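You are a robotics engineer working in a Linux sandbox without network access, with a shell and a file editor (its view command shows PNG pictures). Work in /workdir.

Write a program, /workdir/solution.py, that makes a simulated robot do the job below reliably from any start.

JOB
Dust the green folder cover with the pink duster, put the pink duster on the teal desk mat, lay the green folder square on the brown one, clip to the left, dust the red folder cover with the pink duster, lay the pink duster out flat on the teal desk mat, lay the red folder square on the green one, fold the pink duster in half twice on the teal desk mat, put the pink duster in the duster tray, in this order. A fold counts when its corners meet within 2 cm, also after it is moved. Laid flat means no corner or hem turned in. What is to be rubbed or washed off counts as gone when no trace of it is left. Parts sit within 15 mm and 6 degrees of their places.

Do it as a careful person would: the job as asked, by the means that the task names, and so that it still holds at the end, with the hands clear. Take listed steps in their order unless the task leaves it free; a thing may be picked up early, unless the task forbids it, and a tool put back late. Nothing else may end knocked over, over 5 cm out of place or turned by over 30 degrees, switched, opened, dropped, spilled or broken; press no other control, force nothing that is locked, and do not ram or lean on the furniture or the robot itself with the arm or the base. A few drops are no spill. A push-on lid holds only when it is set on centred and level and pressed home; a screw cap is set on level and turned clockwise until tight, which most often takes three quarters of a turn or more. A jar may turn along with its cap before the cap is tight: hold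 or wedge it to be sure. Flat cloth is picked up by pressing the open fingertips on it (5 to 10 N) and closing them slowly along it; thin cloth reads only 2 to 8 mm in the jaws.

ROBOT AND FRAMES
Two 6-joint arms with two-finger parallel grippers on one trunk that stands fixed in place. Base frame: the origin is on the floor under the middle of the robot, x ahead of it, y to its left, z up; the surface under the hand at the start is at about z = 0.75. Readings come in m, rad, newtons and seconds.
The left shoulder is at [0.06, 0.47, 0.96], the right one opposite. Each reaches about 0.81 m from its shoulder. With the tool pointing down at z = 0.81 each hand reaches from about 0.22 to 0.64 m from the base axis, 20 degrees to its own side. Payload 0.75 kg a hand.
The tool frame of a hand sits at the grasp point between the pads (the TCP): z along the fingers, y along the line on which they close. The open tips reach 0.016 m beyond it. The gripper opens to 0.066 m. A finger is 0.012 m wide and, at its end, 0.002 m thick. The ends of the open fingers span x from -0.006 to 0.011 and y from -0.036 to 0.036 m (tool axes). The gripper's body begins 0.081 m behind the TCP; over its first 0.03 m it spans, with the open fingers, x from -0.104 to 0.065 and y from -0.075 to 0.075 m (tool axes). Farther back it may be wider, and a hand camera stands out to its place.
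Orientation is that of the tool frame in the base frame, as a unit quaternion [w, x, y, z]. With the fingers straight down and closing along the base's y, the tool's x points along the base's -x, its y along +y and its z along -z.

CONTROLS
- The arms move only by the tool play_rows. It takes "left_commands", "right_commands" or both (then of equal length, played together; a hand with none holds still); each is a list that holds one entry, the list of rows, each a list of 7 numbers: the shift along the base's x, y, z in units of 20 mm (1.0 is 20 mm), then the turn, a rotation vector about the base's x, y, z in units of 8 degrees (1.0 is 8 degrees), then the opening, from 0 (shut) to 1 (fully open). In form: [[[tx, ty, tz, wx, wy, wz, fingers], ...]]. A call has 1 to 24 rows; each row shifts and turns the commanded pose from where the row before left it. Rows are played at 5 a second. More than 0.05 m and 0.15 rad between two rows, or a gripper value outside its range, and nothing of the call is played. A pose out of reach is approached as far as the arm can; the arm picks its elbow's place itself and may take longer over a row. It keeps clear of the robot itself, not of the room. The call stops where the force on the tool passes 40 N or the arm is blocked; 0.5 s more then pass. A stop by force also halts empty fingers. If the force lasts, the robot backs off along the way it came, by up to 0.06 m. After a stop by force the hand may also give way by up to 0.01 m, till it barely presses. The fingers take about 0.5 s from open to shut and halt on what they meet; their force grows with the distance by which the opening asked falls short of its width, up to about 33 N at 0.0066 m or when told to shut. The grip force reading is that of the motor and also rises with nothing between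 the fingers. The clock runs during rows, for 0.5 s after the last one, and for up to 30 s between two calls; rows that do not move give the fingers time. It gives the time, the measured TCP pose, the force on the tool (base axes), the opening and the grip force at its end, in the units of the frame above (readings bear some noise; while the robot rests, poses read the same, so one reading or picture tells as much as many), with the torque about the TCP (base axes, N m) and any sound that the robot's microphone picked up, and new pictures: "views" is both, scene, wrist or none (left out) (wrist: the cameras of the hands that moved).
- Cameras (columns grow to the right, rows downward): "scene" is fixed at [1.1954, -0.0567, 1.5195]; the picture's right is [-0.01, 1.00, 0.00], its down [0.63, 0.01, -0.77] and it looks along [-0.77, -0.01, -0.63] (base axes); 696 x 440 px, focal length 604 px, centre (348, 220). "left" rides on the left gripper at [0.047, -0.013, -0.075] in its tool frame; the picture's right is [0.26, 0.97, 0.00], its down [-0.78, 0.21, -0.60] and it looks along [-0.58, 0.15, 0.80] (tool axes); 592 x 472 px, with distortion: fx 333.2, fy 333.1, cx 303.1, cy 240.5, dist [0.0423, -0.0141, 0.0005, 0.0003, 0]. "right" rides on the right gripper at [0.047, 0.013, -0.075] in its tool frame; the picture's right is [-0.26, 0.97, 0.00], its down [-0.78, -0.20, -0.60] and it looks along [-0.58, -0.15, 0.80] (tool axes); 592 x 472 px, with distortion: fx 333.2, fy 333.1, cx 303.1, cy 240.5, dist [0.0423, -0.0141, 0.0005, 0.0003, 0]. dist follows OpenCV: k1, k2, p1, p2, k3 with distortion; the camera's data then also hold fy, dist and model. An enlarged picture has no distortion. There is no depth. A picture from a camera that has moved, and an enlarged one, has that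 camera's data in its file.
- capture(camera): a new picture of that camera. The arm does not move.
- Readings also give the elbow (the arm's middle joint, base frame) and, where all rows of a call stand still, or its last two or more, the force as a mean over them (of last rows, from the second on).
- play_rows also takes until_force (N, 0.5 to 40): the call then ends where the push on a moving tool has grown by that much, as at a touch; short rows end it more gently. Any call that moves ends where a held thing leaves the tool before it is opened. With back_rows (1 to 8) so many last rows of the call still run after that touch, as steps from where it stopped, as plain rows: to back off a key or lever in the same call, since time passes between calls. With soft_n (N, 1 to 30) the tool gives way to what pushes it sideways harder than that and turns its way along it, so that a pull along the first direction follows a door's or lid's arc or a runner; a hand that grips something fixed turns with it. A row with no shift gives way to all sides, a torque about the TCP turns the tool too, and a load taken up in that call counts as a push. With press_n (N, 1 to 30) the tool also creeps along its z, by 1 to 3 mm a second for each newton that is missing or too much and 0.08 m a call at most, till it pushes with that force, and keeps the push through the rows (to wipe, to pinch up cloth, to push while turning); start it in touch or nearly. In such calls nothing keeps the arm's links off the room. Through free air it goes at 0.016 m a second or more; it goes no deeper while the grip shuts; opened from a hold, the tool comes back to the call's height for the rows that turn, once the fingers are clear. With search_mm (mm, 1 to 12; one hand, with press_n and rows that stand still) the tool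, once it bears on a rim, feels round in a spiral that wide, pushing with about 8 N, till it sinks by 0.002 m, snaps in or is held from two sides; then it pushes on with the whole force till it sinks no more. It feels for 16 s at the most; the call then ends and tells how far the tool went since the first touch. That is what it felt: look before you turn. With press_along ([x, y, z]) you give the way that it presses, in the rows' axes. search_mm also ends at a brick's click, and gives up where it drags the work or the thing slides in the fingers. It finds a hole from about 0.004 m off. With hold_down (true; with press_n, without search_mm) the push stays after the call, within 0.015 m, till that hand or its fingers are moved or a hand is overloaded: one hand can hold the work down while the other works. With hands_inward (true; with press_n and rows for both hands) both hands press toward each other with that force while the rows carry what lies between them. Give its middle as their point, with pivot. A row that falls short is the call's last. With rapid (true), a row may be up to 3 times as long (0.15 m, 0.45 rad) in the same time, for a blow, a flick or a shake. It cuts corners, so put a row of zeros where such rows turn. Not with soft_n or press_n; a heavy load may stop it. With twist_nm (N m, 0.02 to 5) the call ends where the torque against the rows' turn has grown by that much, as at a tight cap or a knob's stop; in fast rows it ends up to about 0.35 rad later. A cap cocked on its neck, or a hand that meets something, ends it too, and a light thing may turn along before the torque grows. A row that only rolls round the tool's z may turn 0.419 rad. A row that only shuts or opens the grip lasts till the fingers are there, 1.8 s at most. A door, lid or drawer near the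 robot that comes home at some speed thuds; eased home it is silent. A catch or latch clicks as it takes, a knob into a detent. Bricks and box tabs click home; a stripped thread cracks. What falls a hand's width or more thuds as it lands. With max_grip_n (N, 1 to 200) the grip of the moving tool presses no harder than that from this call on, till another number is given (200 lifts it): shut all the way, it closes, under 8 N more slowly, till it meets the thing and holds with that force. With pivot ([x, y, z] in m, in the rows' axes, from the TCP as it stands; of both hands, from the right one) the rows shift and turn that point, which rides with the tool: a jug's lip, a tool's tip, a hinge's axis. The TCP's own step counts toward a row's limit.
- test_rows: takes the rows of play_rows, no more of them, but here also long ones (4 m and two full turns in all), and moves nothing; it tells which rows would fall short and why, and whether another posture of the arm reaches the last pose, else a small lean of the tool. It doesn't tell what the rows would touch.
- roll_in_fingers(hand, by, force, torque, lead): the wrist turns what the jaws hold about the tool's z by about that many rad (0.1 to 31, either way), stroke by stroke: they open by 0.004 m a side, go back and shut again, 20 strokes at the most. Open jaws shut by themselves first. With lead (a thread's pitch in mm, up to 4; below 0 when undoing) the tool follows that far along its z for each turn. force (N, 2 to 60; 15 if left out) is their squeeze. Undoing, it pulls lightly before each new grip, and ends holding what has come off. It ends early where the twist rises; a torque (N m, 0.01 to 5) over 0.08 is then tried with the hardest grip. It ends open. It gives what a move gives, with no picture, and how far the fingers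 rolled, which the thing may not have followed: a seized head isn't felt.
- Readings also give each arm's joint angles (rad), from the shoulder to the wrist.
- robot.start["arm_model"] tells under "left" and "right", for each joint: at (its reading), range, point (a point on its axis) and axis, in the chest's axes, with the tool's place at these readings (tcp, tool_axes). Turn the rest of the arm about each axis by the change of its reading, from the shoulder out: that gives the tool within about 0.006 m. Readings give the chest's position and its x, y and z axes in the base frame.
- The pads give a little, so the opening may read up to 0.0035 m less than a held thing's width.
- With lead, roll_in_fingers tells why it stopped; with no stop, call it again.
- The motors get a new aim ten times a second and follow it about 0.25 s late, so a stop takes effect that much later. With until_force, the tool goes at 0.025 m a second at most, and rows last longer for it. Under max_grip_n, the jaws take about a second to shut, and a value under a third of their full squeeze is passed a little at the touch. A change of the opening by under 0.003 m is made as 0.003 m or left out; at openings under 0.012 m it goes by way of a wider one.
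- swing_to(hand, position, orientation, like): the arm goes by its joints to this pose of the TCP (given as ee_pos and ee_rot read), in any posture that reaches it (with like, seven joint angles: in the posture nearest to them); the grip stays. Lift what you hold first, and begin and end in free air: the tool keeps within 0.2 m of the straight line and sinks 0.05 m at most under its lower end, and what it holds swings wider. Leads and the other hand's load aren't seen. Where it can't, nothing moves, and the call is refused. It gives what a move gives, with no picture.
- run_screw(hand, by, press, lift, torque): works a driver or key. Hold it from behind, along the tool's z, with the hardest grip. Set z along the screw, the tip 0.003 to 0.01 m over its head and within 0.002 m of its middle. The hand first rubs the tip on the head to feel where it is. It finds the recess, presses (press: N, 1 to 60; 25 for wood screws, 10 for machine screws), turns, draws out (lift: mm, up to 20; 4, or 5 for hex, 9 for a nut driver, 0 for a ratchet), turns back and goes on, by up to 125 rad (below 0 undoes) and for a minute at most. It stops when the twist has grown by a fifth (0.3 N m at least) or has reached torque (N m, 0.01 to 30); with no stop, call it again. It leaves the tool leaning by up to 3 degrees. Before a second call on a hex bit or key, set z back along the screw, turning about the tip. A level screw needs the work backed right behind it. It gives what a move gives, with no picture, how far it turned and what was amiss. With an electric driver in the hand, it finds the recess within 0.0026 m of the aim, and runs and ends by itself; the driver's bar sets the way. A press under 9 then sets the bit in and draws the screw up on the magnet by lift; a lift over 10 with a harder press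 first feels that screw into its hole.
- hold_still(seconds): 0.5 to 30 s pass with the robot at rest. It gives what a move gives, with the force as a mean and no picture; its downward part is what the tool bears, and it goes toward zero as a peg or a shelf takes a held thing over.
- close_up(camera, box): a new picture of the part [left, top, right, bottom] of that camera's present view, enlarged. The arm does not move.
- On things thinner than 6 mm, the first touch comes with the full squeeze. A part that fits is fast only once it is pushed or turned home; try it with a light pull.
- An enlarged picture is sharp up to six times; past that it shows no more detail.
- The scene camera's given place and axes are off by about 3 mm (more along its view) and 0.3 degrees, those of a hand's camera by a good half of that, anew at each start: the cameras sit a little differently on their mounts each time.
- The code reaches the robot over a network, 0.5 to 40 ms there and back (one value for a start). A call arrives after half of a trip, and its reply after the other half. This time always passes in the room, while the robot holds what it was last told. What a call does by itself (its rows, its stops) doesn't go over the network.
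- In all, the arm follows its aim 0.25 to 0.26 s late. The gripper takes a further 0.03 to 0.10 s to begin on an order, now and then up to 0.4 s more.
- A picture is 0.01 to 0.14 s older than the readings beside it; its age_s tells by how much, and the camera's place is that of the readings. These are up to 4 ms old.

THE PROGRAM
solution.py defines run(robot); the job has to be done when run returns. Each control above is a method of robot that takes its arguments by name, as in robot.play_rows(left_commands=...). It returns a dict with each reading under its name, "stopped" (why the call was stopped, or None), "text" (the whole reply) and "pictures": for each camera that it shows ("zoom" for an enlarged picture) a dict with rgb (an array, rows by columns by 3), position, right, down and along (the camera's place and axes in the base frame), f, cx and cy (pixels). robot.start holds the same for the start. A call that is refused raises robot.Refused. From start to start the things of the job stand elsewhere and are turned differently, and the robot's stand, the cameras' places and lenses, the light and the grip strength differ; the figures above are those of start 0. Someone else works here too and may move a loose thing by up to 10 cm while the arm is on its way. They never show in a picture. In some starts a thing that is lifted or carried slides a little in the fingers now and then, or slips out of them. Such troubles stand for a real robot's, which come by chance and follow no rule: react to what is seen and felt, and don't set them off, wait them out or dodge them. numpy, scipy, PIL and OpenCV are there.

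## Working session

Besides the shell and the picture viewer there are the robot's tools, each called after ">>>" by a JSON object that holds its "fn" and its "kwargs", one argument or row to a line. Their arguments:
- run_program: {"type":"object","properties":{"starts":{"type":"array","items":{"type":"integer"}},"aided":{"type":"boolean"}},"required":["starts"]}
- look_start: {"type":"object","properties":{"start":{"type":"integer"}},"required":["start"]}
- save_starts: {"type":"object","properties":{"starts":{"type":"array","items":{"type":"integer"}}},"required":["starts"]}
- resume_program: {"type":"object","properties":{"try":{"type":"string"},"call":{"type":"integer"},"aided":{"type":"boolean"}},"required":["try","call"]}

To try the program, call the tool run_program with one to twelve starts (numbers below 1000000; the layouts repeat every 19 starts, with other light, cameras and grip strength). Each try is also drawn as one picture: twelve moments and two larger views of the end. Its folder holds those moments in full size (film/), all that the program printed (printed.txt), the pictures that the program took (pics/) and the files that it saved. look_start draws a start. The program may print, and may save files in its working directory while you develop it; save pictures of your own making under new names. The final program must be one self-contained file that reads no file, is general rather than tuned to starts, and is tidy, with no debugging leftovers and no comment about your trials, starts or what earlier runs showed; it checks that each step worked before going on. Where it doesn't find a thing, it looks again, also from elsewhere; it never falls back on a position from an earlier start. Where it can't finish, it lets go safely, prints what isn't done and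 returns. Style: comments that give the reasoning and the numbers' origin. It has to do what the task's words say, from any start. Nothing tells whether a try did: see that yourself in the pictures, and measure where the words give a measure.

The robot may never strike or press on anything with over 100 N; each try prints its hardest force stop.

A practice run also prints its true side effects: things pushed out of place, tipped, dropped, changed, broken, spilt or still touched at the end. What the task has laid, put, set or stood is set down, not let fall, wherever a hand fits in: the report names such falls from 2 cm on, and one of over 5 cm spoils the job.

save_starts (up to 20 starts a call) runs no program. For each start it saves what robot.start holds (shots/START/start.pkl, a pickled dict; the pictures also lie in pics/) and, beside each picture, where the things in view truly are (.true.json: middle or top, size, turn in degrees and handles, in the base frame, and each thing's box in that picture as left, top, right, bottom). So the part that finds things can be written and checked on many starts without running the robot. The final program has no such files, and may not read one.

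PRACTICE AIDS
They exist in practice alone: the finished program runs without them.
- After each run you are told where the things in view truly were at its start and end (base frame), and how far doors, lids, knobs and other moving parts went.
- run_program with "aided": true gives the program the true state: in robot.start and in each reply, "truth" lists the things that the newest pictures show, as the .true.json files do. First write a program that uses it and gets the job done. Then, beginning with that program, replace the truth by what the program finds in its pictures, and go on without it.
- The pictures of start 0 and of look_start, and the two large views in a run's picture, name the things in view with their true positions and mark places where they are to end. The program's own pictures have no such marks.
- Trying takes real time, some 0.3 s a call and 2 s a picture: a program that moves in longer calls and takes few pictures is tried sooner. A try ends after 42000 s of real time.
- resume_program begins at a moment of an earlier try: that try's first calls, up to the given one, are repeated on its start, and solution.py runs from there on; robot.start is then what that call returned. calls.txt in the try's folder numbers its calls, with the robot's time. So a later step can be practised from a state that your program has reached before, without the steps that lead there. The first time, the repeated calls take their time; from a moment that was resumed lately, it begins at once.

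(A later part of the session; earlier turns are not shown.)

```bash
cd /workdir; sed -n 480,947p dev/m_job.py
```

```text
    def first_fold(self):
        """Hang the duster from its near hem, lay its free half down going outward, and come back over it.
        Returns the near corners of the strip."""
        self.take_near_corners()
        # The right hand takes the strip's left end next. The farther left the mat lies,
        # the more that end is shifted and turned toward it.
        mat, length = self.desk.mat, DUSTER_LENGTH - BITE
        far = ramp(mat.middle[1], -0.19, -0.11)
        hem = Pose(*mat.at(-0.118 + 0.022 * far, np.clip(-0.16 - mat.middle[1], -0.03, 0.03) - 0.012 * far), mat.yaw + np.radians(18) * far)
        ends = self.hem_ends(hem)

        def go(way, step=0.025, **options):
            travel(ends, [hem.ahead * out + Z * up for out, up in way], step, **options)

        travel([(hand, hand.aim, hand.aim_rot) for hand in self.hands], [0.10 * Z], 0.035)
        go([(0.02, length + 0.07), (-0.04, length + 0.06)], 0.035)
        go([(-0.04, length + 0.025), (0, length), (0.54 * length, 0.72 * length), (0.78 * length, 0.44 * length), (0.82 * length, 0.32 * length)])
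        go([(0.55 * length, 0.4 * length), (BITE + 0.04, 0.075), (BITE + 0.008, 0.045)], views="wrist")
        guesses = [hem.at(-0.023, side * DUSTER_WIDTH / 2, CLOTH_TOP - MAT_TOP) for side in (1, -1)]
        corners = self.corners_from_hands(guesses, 0.035)
        note_corners("bottom", corners, (3, 2)) #D
        for k, (hand, side) in enumerate(zip(self.hands, (1, -1))):
            if corners[k] is None and corners[1 - k] is not None:
                # A hand that leans for reach may have its corner out of view, but sees the hem farther in.
                view, corner = hand.view(), corners[1 - k] + side * DUSTER_WIDTH * hem.left
                offset, clarity = find_hem(view, likeness(view, "pale"), corner - side * 0.05 * hem.left, -hem.ahead, 0.025, 0.006)
                corners[k] = corner - hem.ahead * offset * (clarity > 0.35)
                note_corners("derived", corners, (3, 2), False) #D
        if any(corner is None for corner in corners) or abs(np.linalg.norm(corners[0] - corners[1]) - DUSTER_WIDTH) > 0.02:
            raise Failed("the duster's lower half does not lie flat")
        # The top layer comes to lie inside the second fold, which pushes its left end out by 19 mm
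        # (pi times the cloth's thickness); so it is laid a little to the right.
        across = level(corners[0] - corners[1])
        middle = (corners[0] + corners[1]) / 2 + np.cross(across, Z) * (BITE - 0.011) + across * PRE
        goals = [(hand, at_height(middle + side * across * SPAN / 2, MAT_TOP + 0.013), rot) for (hand, _, rot), side in zip(ends, (1, -1))]
        steer(*[(hand, tip + 0.012 * Z, rot) for hand, tip, rot in goals])
        steer(*goals, step=0.008)
        log("placed", [Goal(*g[:2]) for g in goals]) #D
        let_go(self.hands, -hem.ahead, BITE + 0.009)
        log("fold1", wrist=self.hands) #D
        park(*self.hands)
        return corners

    def second_fold(self, corners):
        """Take the strip's left end, both layers, and lay it on the right end; corners are those of the lower layer.
        Returns the place of the four corners and the direction from them to the new fold."""
        hand, across = self.right, level(corners[0] - corners[1])
        ahead = np.cross(across, Z)
        # The scene camera sees the right end some millimetres off, but tells well how far it moves from here on.
        before = self.desk.strip_corner(corners[1] + across * PRE / 2, -ahead, -across)
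        note_corners("strip", [before, before], (1, 2)) #D
        if before is None:
            raise Failed("the folded duster is not where it was laid")
        bite = Bite(hand, corners[0] + ahead * E2, -across, azimuth(ahead), D2, 0.006, LEAN2)
        # The hand's readings are off differently here, so it takes its bearings anew.
        play(hand.path().to(bite.tip + vec(-0.06, 0, 0.19), bite.rot, JAW).to(bite.tip + vec(-0.04, 0, 0.11), bite.rot, step=0.025), views="wrist")
        self.calibrate(hand)
        view = hand.view()
        offset, clarity = find_hem(view, likeness(view, "pale"), corners[0] + ahead * E2, across, 0.012, 0.006)
        note("# hem", round(offset * 1000, 1), round(clarity, 2)) #D
        log("look2", wrist=[hand]) #D
        bite = Bite(hand, corners[0] + ahead * E2 + across * offset * (clarity > 0.35), -across, azimuth(ahead), D2, 0.006, LEAN2)
        pinch([bite], PRESS2, FOLLOW2)
        # Two layers read 4 to 6.5 mm in the jaws, the top one alone 3.4 mm at most, and a doubled edge 9 mm.
        if not 0.0036 < hand.width < 0.0075:
            put_back([bite])
            raise Failed("the folded duster's end did not come up whole")
        hand.holding = True
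        # The strip is dragged left, which straightens it and brings the fold within easy reach of the left hand.
        drag = max(min(-0.175, self.desk.mat.middle[1]) - corners[1][1], 0.03)
        halfway, rot = (turn(ahead, np.radians(LEAN2 + lean)) @ bite.rot for lean in (10, TURN2))
        lifted = bite.tip + across * (drag - 0.043) + 0.13 * Z
        play(hand.path().to(lifted, halfway, step=0.025))
        shift = across * drag
        after = self.desk.strip_corner(before + shift, -ahead, -across)
        if after is not None:
            # Dragged lengthwise the strip keeps near its line; an edge far off that is the hand's, in front of it.
            off = at_height(after - before - shift, 0)
            shift = shift + off - ahead * (off @ ahead) * (abs(off @ ahead) > 0.018)
        corner = corners[1] + shift
        note_corners("dragged", [corner, corners[1] + across * drag], (2, 2)) #D
        # Let go, the hem that is turned up in the jaws falls outward, to 14 mm less than the bite's depth.
        off = bite.landed - bite.tip
        depth, station = D2 - off @ across, E2 + off @ ahead
        end = at_height(corner + ahead * (station + AIM2[0]) + across * (depth - 0.014 + AIM2[1]), MAT_TOP + 0.024)
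        travel([(hand, end, rot)], [across * 0.11 + 0.11 * Z, across * 0.045 + 0.076 * Z], views="wrist")
        self.calibrate(hand)
        log("over2", wrist=[hand]) #D
        travel([(hand, end, rot)], [across * 0.022 + 0.036 * Z])
        steer((hand, end + 0.012 * Z, rot))
        steer((hand, end, rot), step=0.008)
        log("placed", [Goal(hand, end)]) #D
        let_go([hand], -across + 0.4 * Z, D2 + 0.012)
        self.even_up(corner, across)
        park(hand)
        log("fold2") #D
        return corner, across

    def look_at_packet(self, corner, across):
        """The outermost corner of the packet's hems as the right hand sees it, or None."""
        hand, ahead = self.right, np.cross(across, Z)
        play(hand.path().to(at_height(corner - 0.04 * ahead + 0.02 * across, 0.87), pointing(azimuth(ahead)), JAW), views="wrist")
        self.calibrate(hand)
        view = hand.view()
        seen = find_corner(view, likeness(view, "pale"), at_height(corner - 0.010 * across, MAT_TOP + 0.018), -ahead, -across, 0.0)
        inspect(self, hand, corner, across, seen) #D
        return seen

    def pat(self, point, direction, protrusion):
        """With the sides of both open fingers, push what protrudes beyond that point of an edge back to it."""
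        hand, rot = self.right, pointing(azimuth(direction))
        end = at_height(point - direction * 0.006, MAT_TOP + 0.004)
        start = end - direction * (max(protrusion, 0) + 0.022)
        play(hand.path().to(start + 0.05 * Z, rot, JAW, step=0.035))
        steer((hand, start + 0.016 * Z, rot))
        steer((hand, start + 0.004 * Z + 0.006 * direction, rot), step=0.008)
        steer((hand, end - 0.007 * direction, rot), step=0.008)
        log("patting", [Goal(hand, end)]) #D
        steer((hand, end, rot), step=0.008)
        log("patting", [Goal(hand, end)]) #D
        play(hand.path().by(-0.03 * direction + 0.008 * Z, step=0.015).by(0.06 * Z))
        log("patted") #D

    def even_up(self, corner, across):
        """Pat the hems, which were laid a little too far, flush with the bottom corner."""
        ahead = np.cross(across, Z)
        seen = self.look_at_packet(corner, across)
        beyond = corner - seen if seen is not None else 0.02 * (ahead + across)
        self.pat(corner + ahead * (0.012 + JAW / 2) - across * PAT[1], across, beyond @ across)
        self.pat(corner + across * (0.010 + JAW / 2) - ahead * PAT[0], ahead, beyond @ ahead)
        self.look_at_packet(corner, across)

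    def fold_twice(self):
        if not self.lies_flat():
            self.lay_flat()
        self.packet = self.second_fold(self.first_fold())

    def into_tray(self, near):
        """Take the packet by its fold and draw it over the tray's wall. It stays nearly flat all the way;
        hung up, its layers would fan out."""
        corner, across = self.packet
        hand, ahead = self.left, np.cross(across, Z)
        tray = self.desk.find("pale", TRAY_TOP, near)
        fold = at_height(corner + ahead * E4 + across * 0.150, 0.768)
        for attempt in range(4):
            hover([Bite(hand, fold, -across, azimuth(ahead), D4, 0.008, LEAN4)])
            view = hand.view()
            offset, clarity = find_hem(view, likeness(view, "pale"), fold, across, 0.03, 0.0)
            note("# spine", round(offset * 1000), round(clarity, 2)) #D
            if clarity < 0.35:
                raise Failed("the folded duster is not where it was laid")
            fold = fold + offset * across
            bite = Bite(hand, fold, -across, azimuth(ahead), D4, 0.008, LEAN4)
            pinch([bite], PRESS4, FOLLOW4)
            if hand.width > 0.006:
                break
            put_back([bite])
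        else:
            raise Failed("the folded duster could not be picked up")
        hand.holding = True
        tray = self.desk.follow("pale", tray)
        # The packet goes as straight as the tray's length allows.
        station = np.clip(tray.local(fold)[0], -0.04, 0.04)
        rot = turn(Z, tray.yaw - np.radians(azimuth(ahead))) @ bite.rot
        path = hand.path().to(at_height(hand.tip + 0.02 * across, DRAG_Z + 0.01), step=0.02)
        play(path.to(at_height(tray.at(station, -0.12), DRAG_Z), rot, step=0.025))
        log("wall", at=tray, cloth=True) #D
        note("# tray moved?", self.desk.has_moved("pale", tray)) #D
        play(hand.path().to(at_height(tray.at(station, -0.02), DRAG_Z - 0.005), step=0.015).to(at_height(tray.at(station, 0.035), 0.80), step=0.012))
        steer((hand, at_height(tray.at(station, 0.052), TABLE_TOP + 0.026), rot), step=0.008)
        log("in", at=tray, cloth=True) #D
        let_go([hand], tray.left, 0.030)
        park(hand)
        log("end", at=tray, cloth=True) #D


# ----------------------------------------------------------------------------- the folders

SLOPE, CARRY_SLOPE, SKEW, FOLDER_BITE = np.radians(35), np.radians(20), np.radians(8), 0.038
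OVERHANG = 0.056        # a folder is set down this far to the right, which leaves the lower finger 2 cm of room


def tab_grip(folder, share, station=-0.017):
    """Tip, orientation and snug opening of the right hand on a folder's tab. At share 0 the folder lies flat
    and the hand slopes, so that its body clears the desk. Toward share 1 the folder is raised about its
    spine and the hand flattens until the jaws lie along it. The hand is skewed a little for reach."""
    raised, slope = share * CARRY_SLOPE, SLOPE + share * (CARRY_SLOPE - SLOPE)
    spine = folder.at(station, FOLDER_SIZE[1] / 2, -FOLDER_THICKNESS)
    edge = spine + turn(folder.ahead, -raised) @ (Z * FOLDER_THICKNESS / 2 - folder.left * (FOLDER_SIZE[1] + TAB))
    wedge, sloped = FOLDER_BITE * np.tan(slope - raised), turn(folder.ahead, -slope)
    tip = edge + sloped @ (FOLDER_BITE * (folder.left + np.tan(SKEW) * folder.ahead) + Z * wedge / 2)
    return tip, sloped @ folder.axes @ turn(Z, -SKEW) @ pointing(0, 90, 90), FOLDER_THICKNESS + wedge


def upper_side(rot):
    """The direction from the lower finger to the upper one."""
    return rot[:, 1] * np.sign(rot[2, 1])


def to_right(folder, distance):
    return Pose(*folder.at(0, -distance), folder.yaw)


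def push(hand, point, direction, distance, rot, opening, covered=0.0):
    """Push a folder by that point of its top edge with the fingertips. They first feel how high its top is,
    or that of what covers it, so that they keep to the upper half of its edge and off what lies beneath."""
    top = point + direction * 0.07 + covered * Z
    play(hand.path().to(top + 0.11 * Z, rot, opening).to(top + 0.035 * Z, rot, step=0.025))
    steer((hand, top + 0.012 * Z, rot))
    steer((hand, top - 0.006 * Z, rot), step=0.008)
    point = point + Z * (np.clip(hand.tip[2] - top[2], -0.007, 0.007) - 0.006)
    start = point - direction * 0.030
    play(hand.path().to(top + 0.04 * Z, step=0.025).to(at_height(start, top[2] + 0.034), step=0.025))
    steer((hand, start + 0.014 * Z, rot))
    steer((hand, start + 0.003 * Z + 0.008 * direction, rot), step=0.008)
    # The finger's side is 7 mm from its middle.
    steer((hand, point - direction * 0.011, rot), step=0.010)
    if distance > 0.012:
        # Most of the way in one go: creeping along, a folder catches on the hinge seam of the one beneath.
        steer((hand, point + direction * (distance - 0.011), rot), step=0.025)
    steer((hand, point + direction * (distance - 0.007), rot), step=0.010)
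    play(hand.path().by(-direction * 0.03 + 0.01 * Z, step=0.015).by(0.11 * Z))


class Folders:
    """Takes the folders off the tray and lays them on the stack."""

    def __init__(self, desk):
        self.desk, self.left, self.right = desk, desk.left, desk.right
        self.stack_top = self.tray = self.taken_from = None
        self.slid = {"green": 0.0, "red": 0.0}      # how far each has been pushed out already
        self.missed = {"green": 0, "red": 0}        # how often the jaws have not got it whole

    def push_spine(self, colour, folder, distance):
        """Push the folder to the right. The tray is light and may go along with the red folder, which lies
        right on it; so the right hand's lower fingertip then stands against the tray's wall."""
        _, rot, _ = tab_grip(folder, 0)
        pusher, hold_tray = pointing(np.degrees(folder.yaw) - 90), colour == "red"
        paths = [self.left.path().to(folder.at(-0.05, 0.15, 0.20), pusher, JAW)]
        wall = folder.at(-0.05, self.slid[colour] - FOLDER_SIZE[1] / 2 - TAB, -FOLDER_THICKNESS - 0.025)
        block = wall - 0.005 * folder.left + upper_side(rot) * JAW / 2
        if hold_tray:
            paths.append(self.right.path().to(block - 0.09 * folder.left + 0.10 * Z, rot, JAW).to(block - 0.05 * folder.left + 0.015 * Z, rot, step=0.025))
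        play(*paths)
        if self.desk.has_moved(colour, folder):
            raise Failed(f"the {colour} folder was moved")
        if hold_tray:
            steer((self.right, block - 0.025 * folder.left + 0.003 * Z, rot))
            steer((self.right, block, rot), step=0.008)
        push(self.left, folder.at(0, FOLDER_SIZE[1] / 2), -folder.left, distance, pusher, JAW)
        log("slid", at=folder) #D
        if hold_tray:
            play(self.right.path().by(-0.08 * folder.left + 0.008 * Z, step=0.015))
        park(self.left, self.right)

    def slide_out(self, colour, folder):
        """Slide the folder until a finger fits under its tab; returns where it then lies. At first the green
        one overhangs the red one by 28 mm, and the red one lies flush with the tray."""
        start, short = to_right(folder, -self.slid[colour]), 0.0
        least = min((0.046 if colour == "red" else 0.032) + 0.008 * self.missed[colour], 0.062)
        # Far folders are slid farther, until the right hand reaches the tab, but not so far that they could tip.
        for goal in np.arange(least, 0.066, 0.004):
            tip, rot, _ = tab_grip(to_right(start, goal), 0)
            if spare_reach(tip - (TIP + HAND) * rot[:, 2] - SHOULDER[RIGHT]) > 0.004:
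                break
        for _ in range(3):
            distance = goal - self.slid[colour]
            if distance < 0.007:
                break
            self.push_spine(colour, folder, distance + short)
            was, folder = folder, self.desk.find(colour, folder.middle[2], to_right(folder, distance))
            gained = np.clip(-was.local(folder.middle)[1], 0, distance + 0.03)
            self.slid[colour] += gained
            short = np.clip(short + distance - gained, 0, 0.010)
        return folder

    def pick(self, colour, folder):
        """Take the folder by its tab, deeper after each miss, and lift it."""
        hand, aim = self.right, to_right(folder, -0.005 * self.missed[colour])
        tip, rot, snug = tab_grip(aim, 0)
        back = -rot[:, 2]
        play(hand.path().to(tip + 0.10 * back + 0.07 * Z, rot, snug + 0.019).to(tip + 0.10 * back, rot, step=0.025))
        if self.desk.has_moved(colour, folder):
            raise Failed(f"the {colour} folder was moved")
        steer((hand, tip + 0.06 * back, rot), step=0.015)
        steer((hand, tip + 0.02 * back, rot), step=0.012)
        steer((hand, tip, rot), step=0.010)
        log("tab", at=folder) #D
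        path, lag = hand.path().to(grip=snug, rows=2), np.clip(hand.aim - hand.tip, -0.012, 0.012)
        for share in np.linspace(0, 1, 8)[1:]:
            tip, rot, snug = tab_grip(aim, share)
            path.to(tip + lag + 0.010 * Z, rot, snug - 0.004, step=0.015)
        self.taken_from = folder
        play(path.to(grip=0).to(rows=3), max_grip_n=200)
        log("raised", at=folder) #D
        if not 0.009 < hand.width < 0.020:
            self.missed[colour] += 1
            raise Failed(f"the {colour} folder is not in the jaws")
        hand.holding = True
        play(hand.path().by(0.055 * Z - 0.015 * folder.left, step=0.02))

    def carry_over(self, place):
        tip, rot, _ = tab_grip(place, 1)
        play(self.right.path().to(at_height(tip, max(self.right.aim[2], tip[2] + 0.08)), rot, step=0.03))
        log("carried", at=place) #D

    def put(self, place):
        """Set the spine down first, then lower the tab, which ends overhanging, with the lower finger free.
        In this posture the hand may truly be 25 mm lower than it reads. So the jaws open wide enough for
        the lower finger to meet the desk before the upper one levers the folder up, and go down in steps."""
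        hand = self.right
        tip, rot, _ = tab_grip(place, 1)
        steer((hand, tip + 0.04 * Z, rot), step=0.015)
        lag = np.clip(hand.aim - hand.tip, -0.012, 0.012)
        play(hand.path().to(tip + lag + 0.004 * Z, rot, step=0.008))
        hand.holding, self.taken_from = False, None
        path = hand.path()
        for share in np.linspace(1, 0, 8)[1:]:
            tip, rot, snug = tab_grip(place, share)
            more = 0.014 * (1 - share)
            path.to(tip + lag + upper_side(rot) * more / 2 + 0.010 * Z, rot, snug + 0.006 + more, step=0.012)
        play(path)
        for _ in range(6):
            # Going down, the joints' friction reads as up to 5 N.
            if hand.force[2] > 6.5:
                break
            play(hand.path().by(-0.006 * Z))
        log("lowered", at=place) #D
        path = hand.path().to(at_height(hand.aim, hand.tip[2] + 0.007), rows=2)
        play(path.by(-0.07 * place.left, step=0.012).by(0.10 * Z - 0.015 * place.left))
        park(hand)

    def put_back(self):
        """Lay the folder in the jaws down where it was taken from."""
        place = self.taken_from
        self.carry_over(place)
        self.put(place)

    def square(self, colour, onto):
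        """Push the folder by its edges until it lies square on the top of the stack."""
        under = self.stack_top
        place = under.moved(0, 0, z=FOLDER_THICKNESS)
        folder = self.desk.find(colour, place.middle[2], to_right(place, OVERHANG))
        extra = {}      # for each way of pushing, by how much it has fallen short
        for attempt in range(14):
            log("square", at=place) #D
            ahead, left, _ = folder.local(place.middle)
            point, outward, dragged = self.desk.protrusion(onto, under)
            note("# protrudes", round(dragged * 1000), outward.round()) #D
            if dragged > 0.010 and attempt < 9:
                # It has taken the lower one along, which is pushed back.
                rot = pointing(np.degrees(under.yaw) + 90 * (abs(outward @ under.left) > 0.5))
                push(self.right, point, -outward, dragged, rot, 0.03, FOLDER_THICKNESS)
                folder = folder.moved(*(-outward * dragged)[:2])
                if outward @ under.left > 0.5 and left + dragged > 0.012:
                    # It has caught on the lower one's hinge seam, and needs a run-up to get over that.
                    push(self.right, folder.at(0, FOLDER_SIZE[1] / 2), -folder.left, 0.025, rot, JAW)
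                    folder = to_right(folder, 0.025)
                park(self.right)
                folder = self.desk.find(colour, place.middle[2], folder)
                continue
            twist = place.yaw - folder.yaw
            if np.hypot(ahead, left) > 0.13:
                raise Failed(f"the {colour} folder is not on the stack")
            # Well inside the 15 mm and 6 degrees allowed, which leaves room for the camera's error.
            slack = 1.0 if attempt < 4 else 1.6
            if np.hypot(ahead, left) < 0.006 * slack and abs(twist) < np.radians(2.4) * slack:
                return folder
            if abs(ahead) > abs(left) + 0.12 * abs(twist):
                way, direction = ("ahead", np.sign(ahead)), np.sign(ahead) * folder.ahead
                point, distance = folder.middle - direction * FOLDER_SIZE[0] / 2, abs(ahead)
                rot, opening = pointing(np.degrees(folder.yaw)), JAW
            else:
                # A push off the middle turns the folder; 0.027 m2 is its gyration about the pushed edge.
                # The step at the tab's end is avoided.
                station = np.clip(0.027 * twist / (left or 1e-6), -0.14, 0.14)
                station = max(station, 0.016) if station > -0.004 else min(station, -0.024)
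                distance = left + station * twist
                way, direction = ("left", np.sign(distance)), np.sign(distance) * folder.left
                tab = TAB if station < 0 < distance else 0.0
                point, distance = folder.at(station, 0) - direction * (FOLDER_SIZE[1] / 2 + tab), abs(distance)
                rot, opening = pointing(np.degrees(folder.yaw) + 90), 0.0
            push(self.right, point, direction, max(distance + extra.get(way, 0), 0.001), rot, opening)
            park(self.right)
            pushed, folder = folder.local(point), self.desk.find(colour, place.middle[2], folder.moved(*(direction * distance)[:2]))
            extra[way] = extra.get(way, 0) + np.clip(distance - (folder.at(*pushed) - point) @ direction, -0.005, 0.005)
        raise Failed(f"the {colour} folder does not lie square")

    def stack(self, colour, height, onto, onto_height):
        """Lay the folder on the top of the stack. Called again, it goes on from where the folder then is."""
        if self.stack_top is None:
            self.stack_top = self.desk.find(onto, onto_height, self.desk.mat.moved(0, -0.335))
        folder = self.desk.find(colour, height)
        if np.linalg.norm((folder.middle - self.stack_top.middle)[:2]) > 0.15:
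            if self.tray is None:
                self.tray = to_right(folder, -0.012)
            folder = self.slide_out(colour, folder)
            self.stack_top = self.desk.find(onto, onto_height, self.stack_top)
            self.pick(colour, folder)
            self.carry_over(self.beside_stack())
            # The carried folder hides and shades much of the stack, so only a large move is believed.
            self.stack_top = self.desk.follow(onto, self.stack_top, 0.025)
            self.put(self.beside_stack())
        # The bottom of the stack may stay where it is now; a folder that has shifted on it is pushed back.
        self.stack_top = self.desk.follow(onto, self.stack_top, 0.008 if onto == "brown" else 0.030)
        self.stack_top = self.square(colour, onto)

    def beside_stack(self):
        return to_right(self.stack_top.moved(0, 0, z=FOLDER_THICKNESS), OVERHANG)


# ----------------------------------------------------------------------------- the job

# The tops of the folders: brown on another one, red on the tray, and green on red.
BROWN_TOP, RED_TOP, GREEN_TOP = TABLE_TOP + 2 * FOLDER_THICKNESS, TRAY_TOP + FOLDER_THICKNESS, TRAY_TOP + 2 * FOLDER_THICKNESS


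def let_go_safely(duster, folders):
    """After a step has gone wrong: set down what is held and take the hands clear."""
    if folders.taken_from is not None and duster.right.width > 0.009 and duster.right.holding:
        folders.put_back()
    folders.taken_from = None
    duster.set_down()
    for hand in duster.hands:
        # A sloping hand may have a finger under a folder, so it draws back before it rises.
        sloping = hand.rot[2, 2] > -0.65
        path = hand.path().to(hand.tip + 0.006 * Z, grip=max(hand.grip, 0.05 if sloping else 0.03), rows=3)
        play(path.by(-0.07 * level(hand.rot[:, 2]) if sloping else 0.05 * Z, step=0.015))
    park(*duster.hands)


def run(robot):
    desk = Desk(robot, Hand(robot, LEFT), Hand(robot, RIGHT))
    duster, folders = Duster(desk), Folders(desk)
    G["job"] = duster #D
    steps = {
        "clear the view": lambda: park(*duster.hands),
        "find the desk mat": desk.find_mat,
        "dust the green cover": lambda: duster.dust("green", GREEN_TOP),
        "put the duster on the mat": duster.lay_flat,
        "lay the green folder on the brown one": lambda: folders.stack("green", GREEN_TOP, "brown", BROWN_TOP),
        "dust the red cover": lambda: duster.dust("red", RED_TOP),
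        "lay the duster out flat": duster.lay_flat,
        "lay the red folder on the green one": lambda: folders.stack("red", RED_TOP, "green", BROWN_TOP + FOLDER_THICKNESS),
        "fold the duster twice": duster.fold_twice,
        "put the duster in the tray": lambda: duster.into_tray(folders.tray),
    }
    steps = choose(steps, duster, folders) #D
    for index, (name, step) in enumerate(steps.items()):
        for _ in range(4):
            note("###", name) #D
            try:
                step()
                break
            except (Failed, robot.Refused) as trouble:
                note(traceback.format_exc()) #D
                print(f"Could not {name}: {trouble}")
            for _ in range(3):
                try:
                    let_go_safely(duster, folders)
                    break
                except (Failed, robot.Refused) as trouble:
                    print(f"While taking the hands clear: {trouble}")
        else:
            print("Not done: " + "; ".join(list(steps)[index:]) + ".")
            return
    print("Done.")
```

```bash
cd /workdir; cat dev/m_kin.py dev/m_see.py
```

```text
import copy
import re

import numpy as np
import cv2
from scipy import ndimage, optimize
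from scipy.spatial.transform import Rotation

LEFT, RIGHT = "left", "right"
X, Y, Z = np.eye(3)
TIP = 0.016             # the fingertips lie this far beyond the TCP
JAW = 0.066             # full opening

# Link lengths and joint ranges as given in robot.start["arm_model"].
SHOULDER = {LEFT: np.array([0.06, 0.47, 0.96]), RIGHT: np.array([0.06, -0.47, 0.96])}
UPPER_ARM, FOREARM, HAND = 0.3059, 0.3000, 0.1997
UPPER_ARM_AT_ZERO = 1.3747          # elevation of the upper arm when its joint reads zero
JOINT_LOW = np.array([-3.05, -1.81, 0.035, -3.05, -1.83, -3.05])
JOINT_HIGH = np.array([3.05, 1.22, 3.10, 3.05, 2.19, 3.05])
LINK_TO_TOOL = np.array([[0.0, 0, 1], [0, 1, 0], [-1, 0, 0]])
WRIST_REACH = 0.590                 # short of the stretched arm (0.606), where it cannot be steered
DOWN = np.diag([-1.0, 1.0, -1.0])   # fingers down, closing along y


def vec(*values):
    return np.array(values, float)


def unit(v):
    return np.asarray(v, float) / np.linalg.norm(v)


def turn(axis, angle):
    return Rotation.from_rotvec(np.asarray(axis, float) * angle).as_matrix()


def turn_between(a, b):
    """Rotation vector, in base axes, that takes orientation a to b."""
    return Rotation.from_matrix(b @ a.T).as_rotvec()


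def spare_reach(to_wrist):
    """How much farther from the shoulder the wrist could go before the arm is stretched or the
    upper arm comes down to its stop; near there it sinks by 1 rad for each 0.14 m."""
    distance = np.linalg.norm(to_wrist, axis=-1)
    elevation = np.arcsin(to_wrist[..., 2] / distance) + np.arccos(np.minimum(distance / (UPPER_ARM + FOREARM), 1))
    return np.minimum(WRIST_REACH - distance, 0.14 * (elevation - 0.20))


def forward(side, q):
    """TCP, tool axes and Jacobian for joint angles in the right arm's sense."""
    yaw = turn(Z, q[0])
    upper = yaw @ turn(Y, q[1] - UPPER_ARM_AT_ZERO)
    fore = yaw @ turn(Y, q[1] + q[2] - np.pi / 2)
    link = fore @ turn(X, q[3]) @ turn(Y, q[4])
    shoulder = SHOULDER[side]
    elbow = shoulder + UPPER_ARM * upper[:, 0]
    wrist = elbow + FOREARM * fore[:, 0]
    tcp = wrist + HAND * link[:, 0]
    axes = [Z, yaw[:, 1], yaw[:, 1], fore[:, 0], link[:, 1], link[:, 0]]
    points = [shoulder, shoulder, elbow, wrist, wrist, wrist]
    jacobian = np.array([np.r_[np.cross(a, tcp - p), a] for a, p in zip(axes, points)]).T
    return tcp, link @ turn(X, q[5]) @ LINK_TO_TOOL, jacobian


def inverse(side, tcp, rot):
    """Joint angles with the elbow up and the wrist bent downward."""
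    to_wrist = tcp - HAND * rot[:, 2] - SHOULDER[side]
    length = min(np.linalg.norm(to_wrist), UPPER_ARM + FOREARM - 1e-6)
    slope = np.arctan2(to_wrist[2], np.hypot(*to_wrist[:2]))
    upper = slope + np.arccos((UPPER_ARM**2 + length**2 - FOREARM**2) / (2 * UPPER_ARM * length))
    fore = slope - np.arccos((FOREARM**2 + length**2 - UPPER_ARM**2) / (2 * FOREARM * length))
    yaw = np.arctan2(to_wrist[1], to_wrist[0])
    wrist = (turn(Z, yaw) @ turn(Y, -fore)).T @ rot @ LINK_TO_TOOL.T
    pitch = UPPER_ARM_AT_ZERO - upper
    return np.r_[yaw, pitch, np.pi / 2 - pitch - fore, Rotation.from_matrix(wrist).as_euler("XYX")]


# ----------------------------------------------------------------------------- seeing

# Sizes (length along x, width along y) and heights of the things of the job, in m.
TABLE_TOP, MAT_TOP, CLOTH_TOP = 0.750, 0.754, 0.759
MAT_SIZE, FOLDER_SIZE, TRAY_SIZE = (0.33, 0.37), (0.365, 0.233), (0.29, 0.225)
FOLDER_THICKNESS, TAB, TRAY_TOP = 0.014, 0.011, 0.785
MAT_COLOUR = vec(69, 117, 111)          # in neutral light
DESK = (0.12, 0.90, -0.90, 0.55)        # the part of the desk that is searched: x and y ranges


class Pose:
    """Where a flat thing lies: its middle, at the height of its top, and its turn about z."""

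    def __init__(self, x, y, z, yaw):
        self.middle, self.yaw = vec(x, y, z), yaw
        self.axes = turn(Z, yaw)
        self.ahead, self.left = self.axes[:, 0], self.axes[:, 1]

    def at(self, ahead, left, up=0.0):
        return self.middle + self.axes @ vec(ahead, left, up)

    def local(self, point):
        return (point - self.middle) @ self.axes

    def moved(self, x, y, yaw=0.0, z=0.0):
        return Pose(*(self.middle + vec(x, y, z)), self.yaw + yaw)


class View:
    """A picture with its camera; tells where points of the base frame lie in it."""

    def __init__(self, picture, gain=1.0, hand=None):
        self.hand = hand
        self.rgb = np.float32(picture["rgb"] * np.asarray(gain))
        self.position = np.array(picture["position"], float)
        self.axes = np.array([picture["right"], picture["down"], picture["along"]], float)
        self.focal = vec(picture["f"], picture.get("fy", picture["f"]))
        self.centre = vec(picture["cx"], picture["cy"])
        self.dist = np.array(picture.get("dist", np.zeros(5)), float)

    def corrected(self, rotation=np.eye(3), about=np.zeros(3), shift=np.zeros(3)):
        """The same picture from a camera turned about a point and shifted."""
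        view = copy.copy(self)
        view.position = about + rotation @ (self.position - about) + shift
        view.axes = self.axes @ rotation.T
        return view

    def pixels(self, points):
        local = (np.asarray(points) - self.position) @ self.axes.T
        flat = local[..., :2] / np.maximum(local[..., 2:], 1e-3)
        square = np.minimum((flat**2).sum(-1, keepdims=True), 2.5)
        # The tangential terms shift a point by under half a pixel and are left out.
        return flat * (1 + self.dist[0] * square + self.dist[1] * square**2) * self.focal + self.centre - 0.5

    def sample(self, image, points):
        """Values of a picture-sized array at the points; NaN outside the picture."""
        uv = self.pixels(points)
        return ndimage.map_coordinates(image, [uv[..., 1], uv[..., 0]], order=1, cval=np.nan, output=np.float32)

    def box(self, points, margin=6):
        uv = self.pixels(points)
        size = self.rgb.shape[1::-1]
        low = np.clip(uv.min(0) - margin, 0, np.subtract(size, 40))
        high = np.clip(uv.max(0) + margin, low + 40, size)
        return [int(v) for v in (*low, *high)]


def ramp(value, low, high):
    return np.clip((value - low) / (high - low), 0, 1)


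def likeness(view, colour):
    """How much each pixel has the colour, 0 to 1. Ratios of channels stand up to exposure and shade;
    the limits lie midway between the ratios of the things that have to be told apart."""
    r, g, b = np.moveaxis(cv2.GaussianBlur(view.rgb, (0, 0), 0.8) + 8, -1, 0)
    green_red, green_blue = np.log(g / r), np.log(g / b)
    if colour == "teal":
        return ramp(green_red, 0.13, 0.36) * ramp(green_blue, 0.42, 0.28)
    if colour == "green":
        return ramp(green_red, 0.20, 0.45) * ramp(green_blue, 0.22, 0.34)
    if colour == "red":
        return ramp(-green_red, 0.55, 0.75) * ramp(green_blue, 0.45, 0.30) * ramp(r, 45, 70)
    if colour == "brown":
        return ramp(-green_red, 0.14, 0.24) * ramp(-green_red, 0.75, 0.60) * ramp(green_blue, 0.22, 0.34) * ramp(r, 70, 95)
    pale = ramp(np.minimum(r, b), 72, 108) * ramp(green_red, 0.30, 0.15) * ramp(green_blue, 0.34, 0.22)
    return pale * ramp(-green_red, 0.05, 0.11) * ramp(green_blue, 0.10, 0.04) if colour == "pink" else pale


def colour_gain(view, mat):
    """Factors for red, green and blue that take out a camera's cast, from the rim of the mat."""
    rim = mat.middle + (MAT_OUTLINE[0] - 0.008 * MAT_OUTLINE[1]) @ mat.axes.T
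    rim = rim[view.sample(likeness(view, "teal"), rim) > 0.8]
    if len(rim) < 10:
        return 1.0
    return MAT_COLOUR / [np.median(view.sample(view.rgb[..., channel], rim)) for channel in range(3)]


class Plan:
    """A level grid in the base frame, to look at a picture from above."""

    def __init__(self, pose, x0, x1, y0, y1, cell):
        self.cell = cell
        ahead, left = np.meshgrid(np.arange(x0, x1, cell), np.arange(y0, y1, cell), indexing="ij")
        self.local = np.stack([ahead, left, np.zeros_like(left)], -1)
        self.points = pose.middle + self.local @ pose.axes.T

    @classmethod
    def of_desk(cls, height, cell=0.004):
        return cls(Pose(0, 0, height, 0), *DESK, cell)


def largest_patch(mask):
    labels, count = ndimage.label(mask)
    return labels == 1 + np.bincount(labels.ravel())[1:].argmax() if count else mask


def outline(corners, spacing=0.008):
    """Points along a counter-clockwise polygon, with their outward normals."""
    corners = np.array([(*corner, 0.0) for corner in corners])
    points, normals = [], []
    for a, b in zip(corners, np.roll(corners, -1, 0)):
        count = max(1, int(np.linalg.norm(b - a) / spacing))
        points += [a + (b - a) * (i + 0.5) / count for i in range(count)]
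        normals += [np.cross(unit(b - a), Z)] * count
    return np.array(points), np.array(normals)


def rectangle(length, width):
    return [(length / 2, -width / 2), (length / 2, width / 2), (-length / 2, width / 2), (-length / 2, -width / 2)]


MAT_OUTLINE = outline(rectangle(*MAT_SIZE))
TRAY_OUTLINE = outline(rectangle(*TRAY_SIZE))
FOLDER_CORNERS = rectangle(*FOLDER_SIZE)[:3] + [
    (-FOLDER_SIZE[0] / 2, -FOLDER_SIZE[1] / 2 - TAB), (-0.008, -FOLDER_SIZE[1] / 2 - TAB), (0.002, -FOLDER_SIZE[1] / 2)]
FOLDER_OUTLINE = outline(FOLDER_CORNERS)


def silhouette(view, pose, shape, thickness, stretch=(0, 0)):
    """A thing's outline in the base frame; on sides that face the camera it runs along the thing's foot."""
    points, normals = pose.middle + shape[0] * (1 + vec(*stretch, 0)) @ pose.axes.T, shape[1] @ pose.axes.T
    return points - thickness * Z * (((view.position - points) * normals).sum(1, keepdims=True) > 0), normals


def edge_contrast(view, image, pose, shape, gap, thickness):
    """Mean of inside less outside along a thing's silhouette; it peaks at the thing's true pose."""
    points, normals = silhouette(view, pose, shape, thickness)
    offsets = gap * vec(0.2, 0.6, 1.0)[:, None, None] * normals
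    values = view.sample(image, np.array([points - offsets, points + offsets]))
    return np.nan_to_num(values[0] - values[1]).mean()


def climb(score, start, steps, gaps):
    """Maximise score(parameters, gap) by pattern search; the steps shrink with the gap."""
    best = np.array(start, float)
    for gap in gaps:
        value = score(best, gap)
        for scale in (0.6, 0.3, 0.12):
            for _ in range(25):
                moves = np.diag(steps) * gap * scale
                trials = np.r_[best + moves, best - moves]
                values = np.array([score(trial, gap) for trial in trials])
                # Moving along all rising axes at once gets along ridges that no single axis follows.
                slope = values[:len(best)] - values[len(best):]
                joint = best + slope / (np.abs(slope).max() + 1e-12) @ moves
                trials, values = np.r_[trials, [joint]], np.r_[values, score(joint, gap)]
                if values.max() <= value + 1e-6:
                    break
                best, value = trials[values.argmax()], values.max()
    return best, value


def fit_pose(view, image, guess, shape, thickness, gaps=(0.016, 0.008, 0.004)):
    def score(change, gap):
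        return edge_contrast(view, image, guess.moved(*change), shape, gap, thickness)

    change, value = climb(score, np.zeros(3), (1, 1, 6), gaps)
    return guess.moved(*change), value


def search_pose(view, image, height, size, shape, thickness, turns=range(-45, 46, 3)):
    """Try the thing's outline all over the desk, then refine the best places."""
    plan = Plan.of_desk(height - thickness / 2)
    seen = view.sample(image, plan.points)
    known, seen = np.isfinite(seen).astype(np.float32), np.nan_to_num(seen)
    found = []
    for yaw in np.radians(turns):
        window = Plan(Pose(0, 0, 0, -yaw), -0.24, 0.2401, -0.24, 0.2401, plan.cell).points
        outside = np.maximum(np.abs(window[..., 0]) - size[0] / 2, np.abs(window[..., 1]) - size[1] / 2)
        kernel = np.where(np.abs(outside) < 0.018, -np.sign(outside), 0).astype(np.float32)
        match = cv2.filter2D(seen - 0.5 * known, -1, kernel, borderType=cv2.BORDER_CONSTANT)
        found.append((match.max(), Pose(*plan.points.reshape(-1, 3)[match.argmax(), :2], height, yaw)))
    found.sort(key=lambda entry: -entry[0])
    return max((fit_pose(view, image, pose, shape, thickness) for _, pose in found[:3]), key=lambda entry: entry[1])


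# The open fingers as the right hand's camera sees them (pixels); the left hand's are their mirror image.
FINGERS = ([(0, 285), (190, 192), (205, 225), (155, 472), (0, 472)], [(405, 128), (606, 135), (606, 472), (580, 472), (405, 170)])


def without_fingers(image, side):
    if side is None:
        return image
    mask = np.zeros(image.shape, np.uint8)
    for finger in map(np.array, FINGERS):
        cv2.fillPoly(mask, [(finger if side == RIGHT else (606, 0) + finger * (-1, 1)).astype(np.int32)], 1)
    return np.where(cv2.dilate(mask, np.ones((25, 25), np.uint8)), np.nan, image)


def find_edges(image, view, points, normals, reach):
    """For each outline point, the pixel along its normal where the image falls off most steeply."""
    uv = view.pixels(points)
    along = view.pixels(points + 0.001 * np.cross(Z, normals)) - uv
    across = along[:, ::-1] * (1, -1) / (np.linalg.norm(along, axis=1, keepdims=True) + 1e-12)
    across *= np.sign((across * (view.pixels(points + 0.001 * normals) - uv)).sum(1, keepdims=True))
    steps = np.arange(-reach - 3, reach + 4.0)
    line = uv[:, None] + steps[None, :, None] * across[:, None]
    profile = ndimage.map_coordinates(image, [line[..., 1], line[..., 0]], order=1, cval=np.nan)
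    fall = np.nan_to_num(sum(profile[:, i:i - 6] - profile[:, 6 - i:len(steps) - i] for i in range(3))) / 3
    steps = steps[3:-3]
    best = (fall - 0.002 * np.abs(steps)).argmax(1)
    found = (fall[np.arange(len(best)), best] > 0.45) & ((points - view.position) @ view.axes[2] > 0.03)
    weight = np.where(np.abs(steps - steps[best][:, None]) <= 2, np.maximum(fall - 0.3, 0), 0)
    offset = (weight * steps).sum(1) / (weight.sum(1) + 1e-9)
    return found, (uv + offset[:, None] * across)[found], across[found]


def fit_edges(model, image, doubt, reaches):
    """Parameters that bring an outline onto the edges in a picture, and which of its points then lie on one.
    model(parameters) gives the view, the points and their normals; doubt is how far each parameter may be
    from zero, and settles what the edges leave open. The edges are sought within ever fewer pixels."""
    change = np.zeros(len(doubt))
    for reach in reaches:
        found, edges, across = find_edges(image, *model(change), reach)

        def misfit(change):
            view, points, _ = model(change)
            return np.r_[((view.pixels(points[found]) - edges) * across).sum(1) / 2, change / doubt]

        fit = optimize.least_squares(misfit, change, loss="soft_l1" if reach > 6 else "cauchy", x_scale=doubt)
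        change = fit.x
    found[found] = np.abs(fit.fun[:-len(doubt)]) < 0.75
    return change, found


def fit_camera(view, image, mat, about, doubt):
    """Turn about a point and shift of a camera that make it see the mat where that is,
    and the number of outline points that agree."""
    def model(change):
        return view.corrected(turn(change[3:], 1), about, change[:3]), *silhouette(view, mat, MAT_OUTLINE, MAT_TOP - TABLE_TOP)

    change, found = fit_edges(model, image, np.repeat(doubt, 3), (45, 30, 16, 8, 5, 4))
    return turn(change[3:], 1), change[:3], found.sum()


def refine_pose(view, image, pose, shape, thickness, tilt_doubt):
    """The pose from the edges alone, and the share of the outline that is seen. The size may be off by
    the percent that the camera's place makes of it, and the camera may be tilted by about tilt_doubt."""
    def model(change):
        tilted = view.corrected(turn(vec(*change[5:], 0), 1), view.position)
        return tilted, *silhouette(view, pose.moved(*change[:3]), shape, thickness, change[3:5])

    change, found = fit_edges(model, image, vec(0.03, 0.03, 0.1, 0.006, 0.006, tilt_doubt, tilt_doubt), (20, 12, 7, 4))
    return pose.moved(*change[:3]), found.mean()


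def lit_face(view, image, pose, size):
    """The likeness of a thing without its shaded sides, which have two thirds of its top's brightness."""
    brightness = cv2.GaussianBlur(view.rgb, (0, 0), 0.8).max(-1)
    inside = Plan(pose, -0.4 * size[0], 0.4 * size[0], -0.4 * size[1], 0.4 * size[1], 0.01).points
    seen = view.sample(brightness, inside)[view.sample(image, inside) > 0.5]
    share = brightness / (np.median(seen) if len(seen) else 128)
    return image * ramp(share, 0.66, 0.86) * ramp(share, 1.45, 1.25)


def spine_zone(view, pose):
    """The pixels around a folder's spine."""
    corners = [pose.at(u * FOLDER_SIZE[0] / 2, FOLDER_SIZE[1] / 2 + v, -w) for u in (-1, 1) for v in (-0.012, 0.03) for w in (0, FOLDER_THICKNESS)]
    hull = cv2.convexHull(np.clip(view.pixels(corners), -1e4, 1e4).astype(np.int32))
    return cv2.fillConvexPoly(np.zeros(view.rgb.shape[:2], np.uint8), hull, 1) > 0


def find_hem(view, image, point, outward, reach, thickness):
    """How far outward of the point the cloth ends, along 16 mm of its edge, and how clearly (0 to 1).
    The point is at the height of the cloth's top; an edge that faces the camera shows its foot."""
    point = point - thickness * Z * ((view.position - point) @ outward > 0)
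    steps = np.arange(-reach - 0.004, reach + 0.004, 0.0005)
    grid = point + steps[:, None, None] * outward + np.linspace(-0.008, 0.008, 9)[:, None] * np.cross(Z, outward)
    fall = np.nan_to_num(np.correlate(view.sample(image, grid).mean(1), np.repeat([1, -1], 8) / 8))
    best = fall.argmax()
    return steps[best + 8] - 0.00025, fall[best]


def find_corner(view, image, guess, first, second, thickness=0.006, reach=0.03):
    """The corner of the cloth whose edges face those two ways, or None if it is not near the guess."""
    corner, clarity = guess, []
    for outward, other, inset, within in ((first, second, reach + 0.005, reach), (second, first, 0.014, reach),
                                          (first, second, 0.014, 0.010), (second, first, 0.012, 0.006)):
        offset, fall = find_hem(view, image, corner - inset * other, outward, within, thickness)
        corner = corner + offset * outward
        clarity.append(fall)
    return corner if min(clarity[2:]) > 0.35 else None
```

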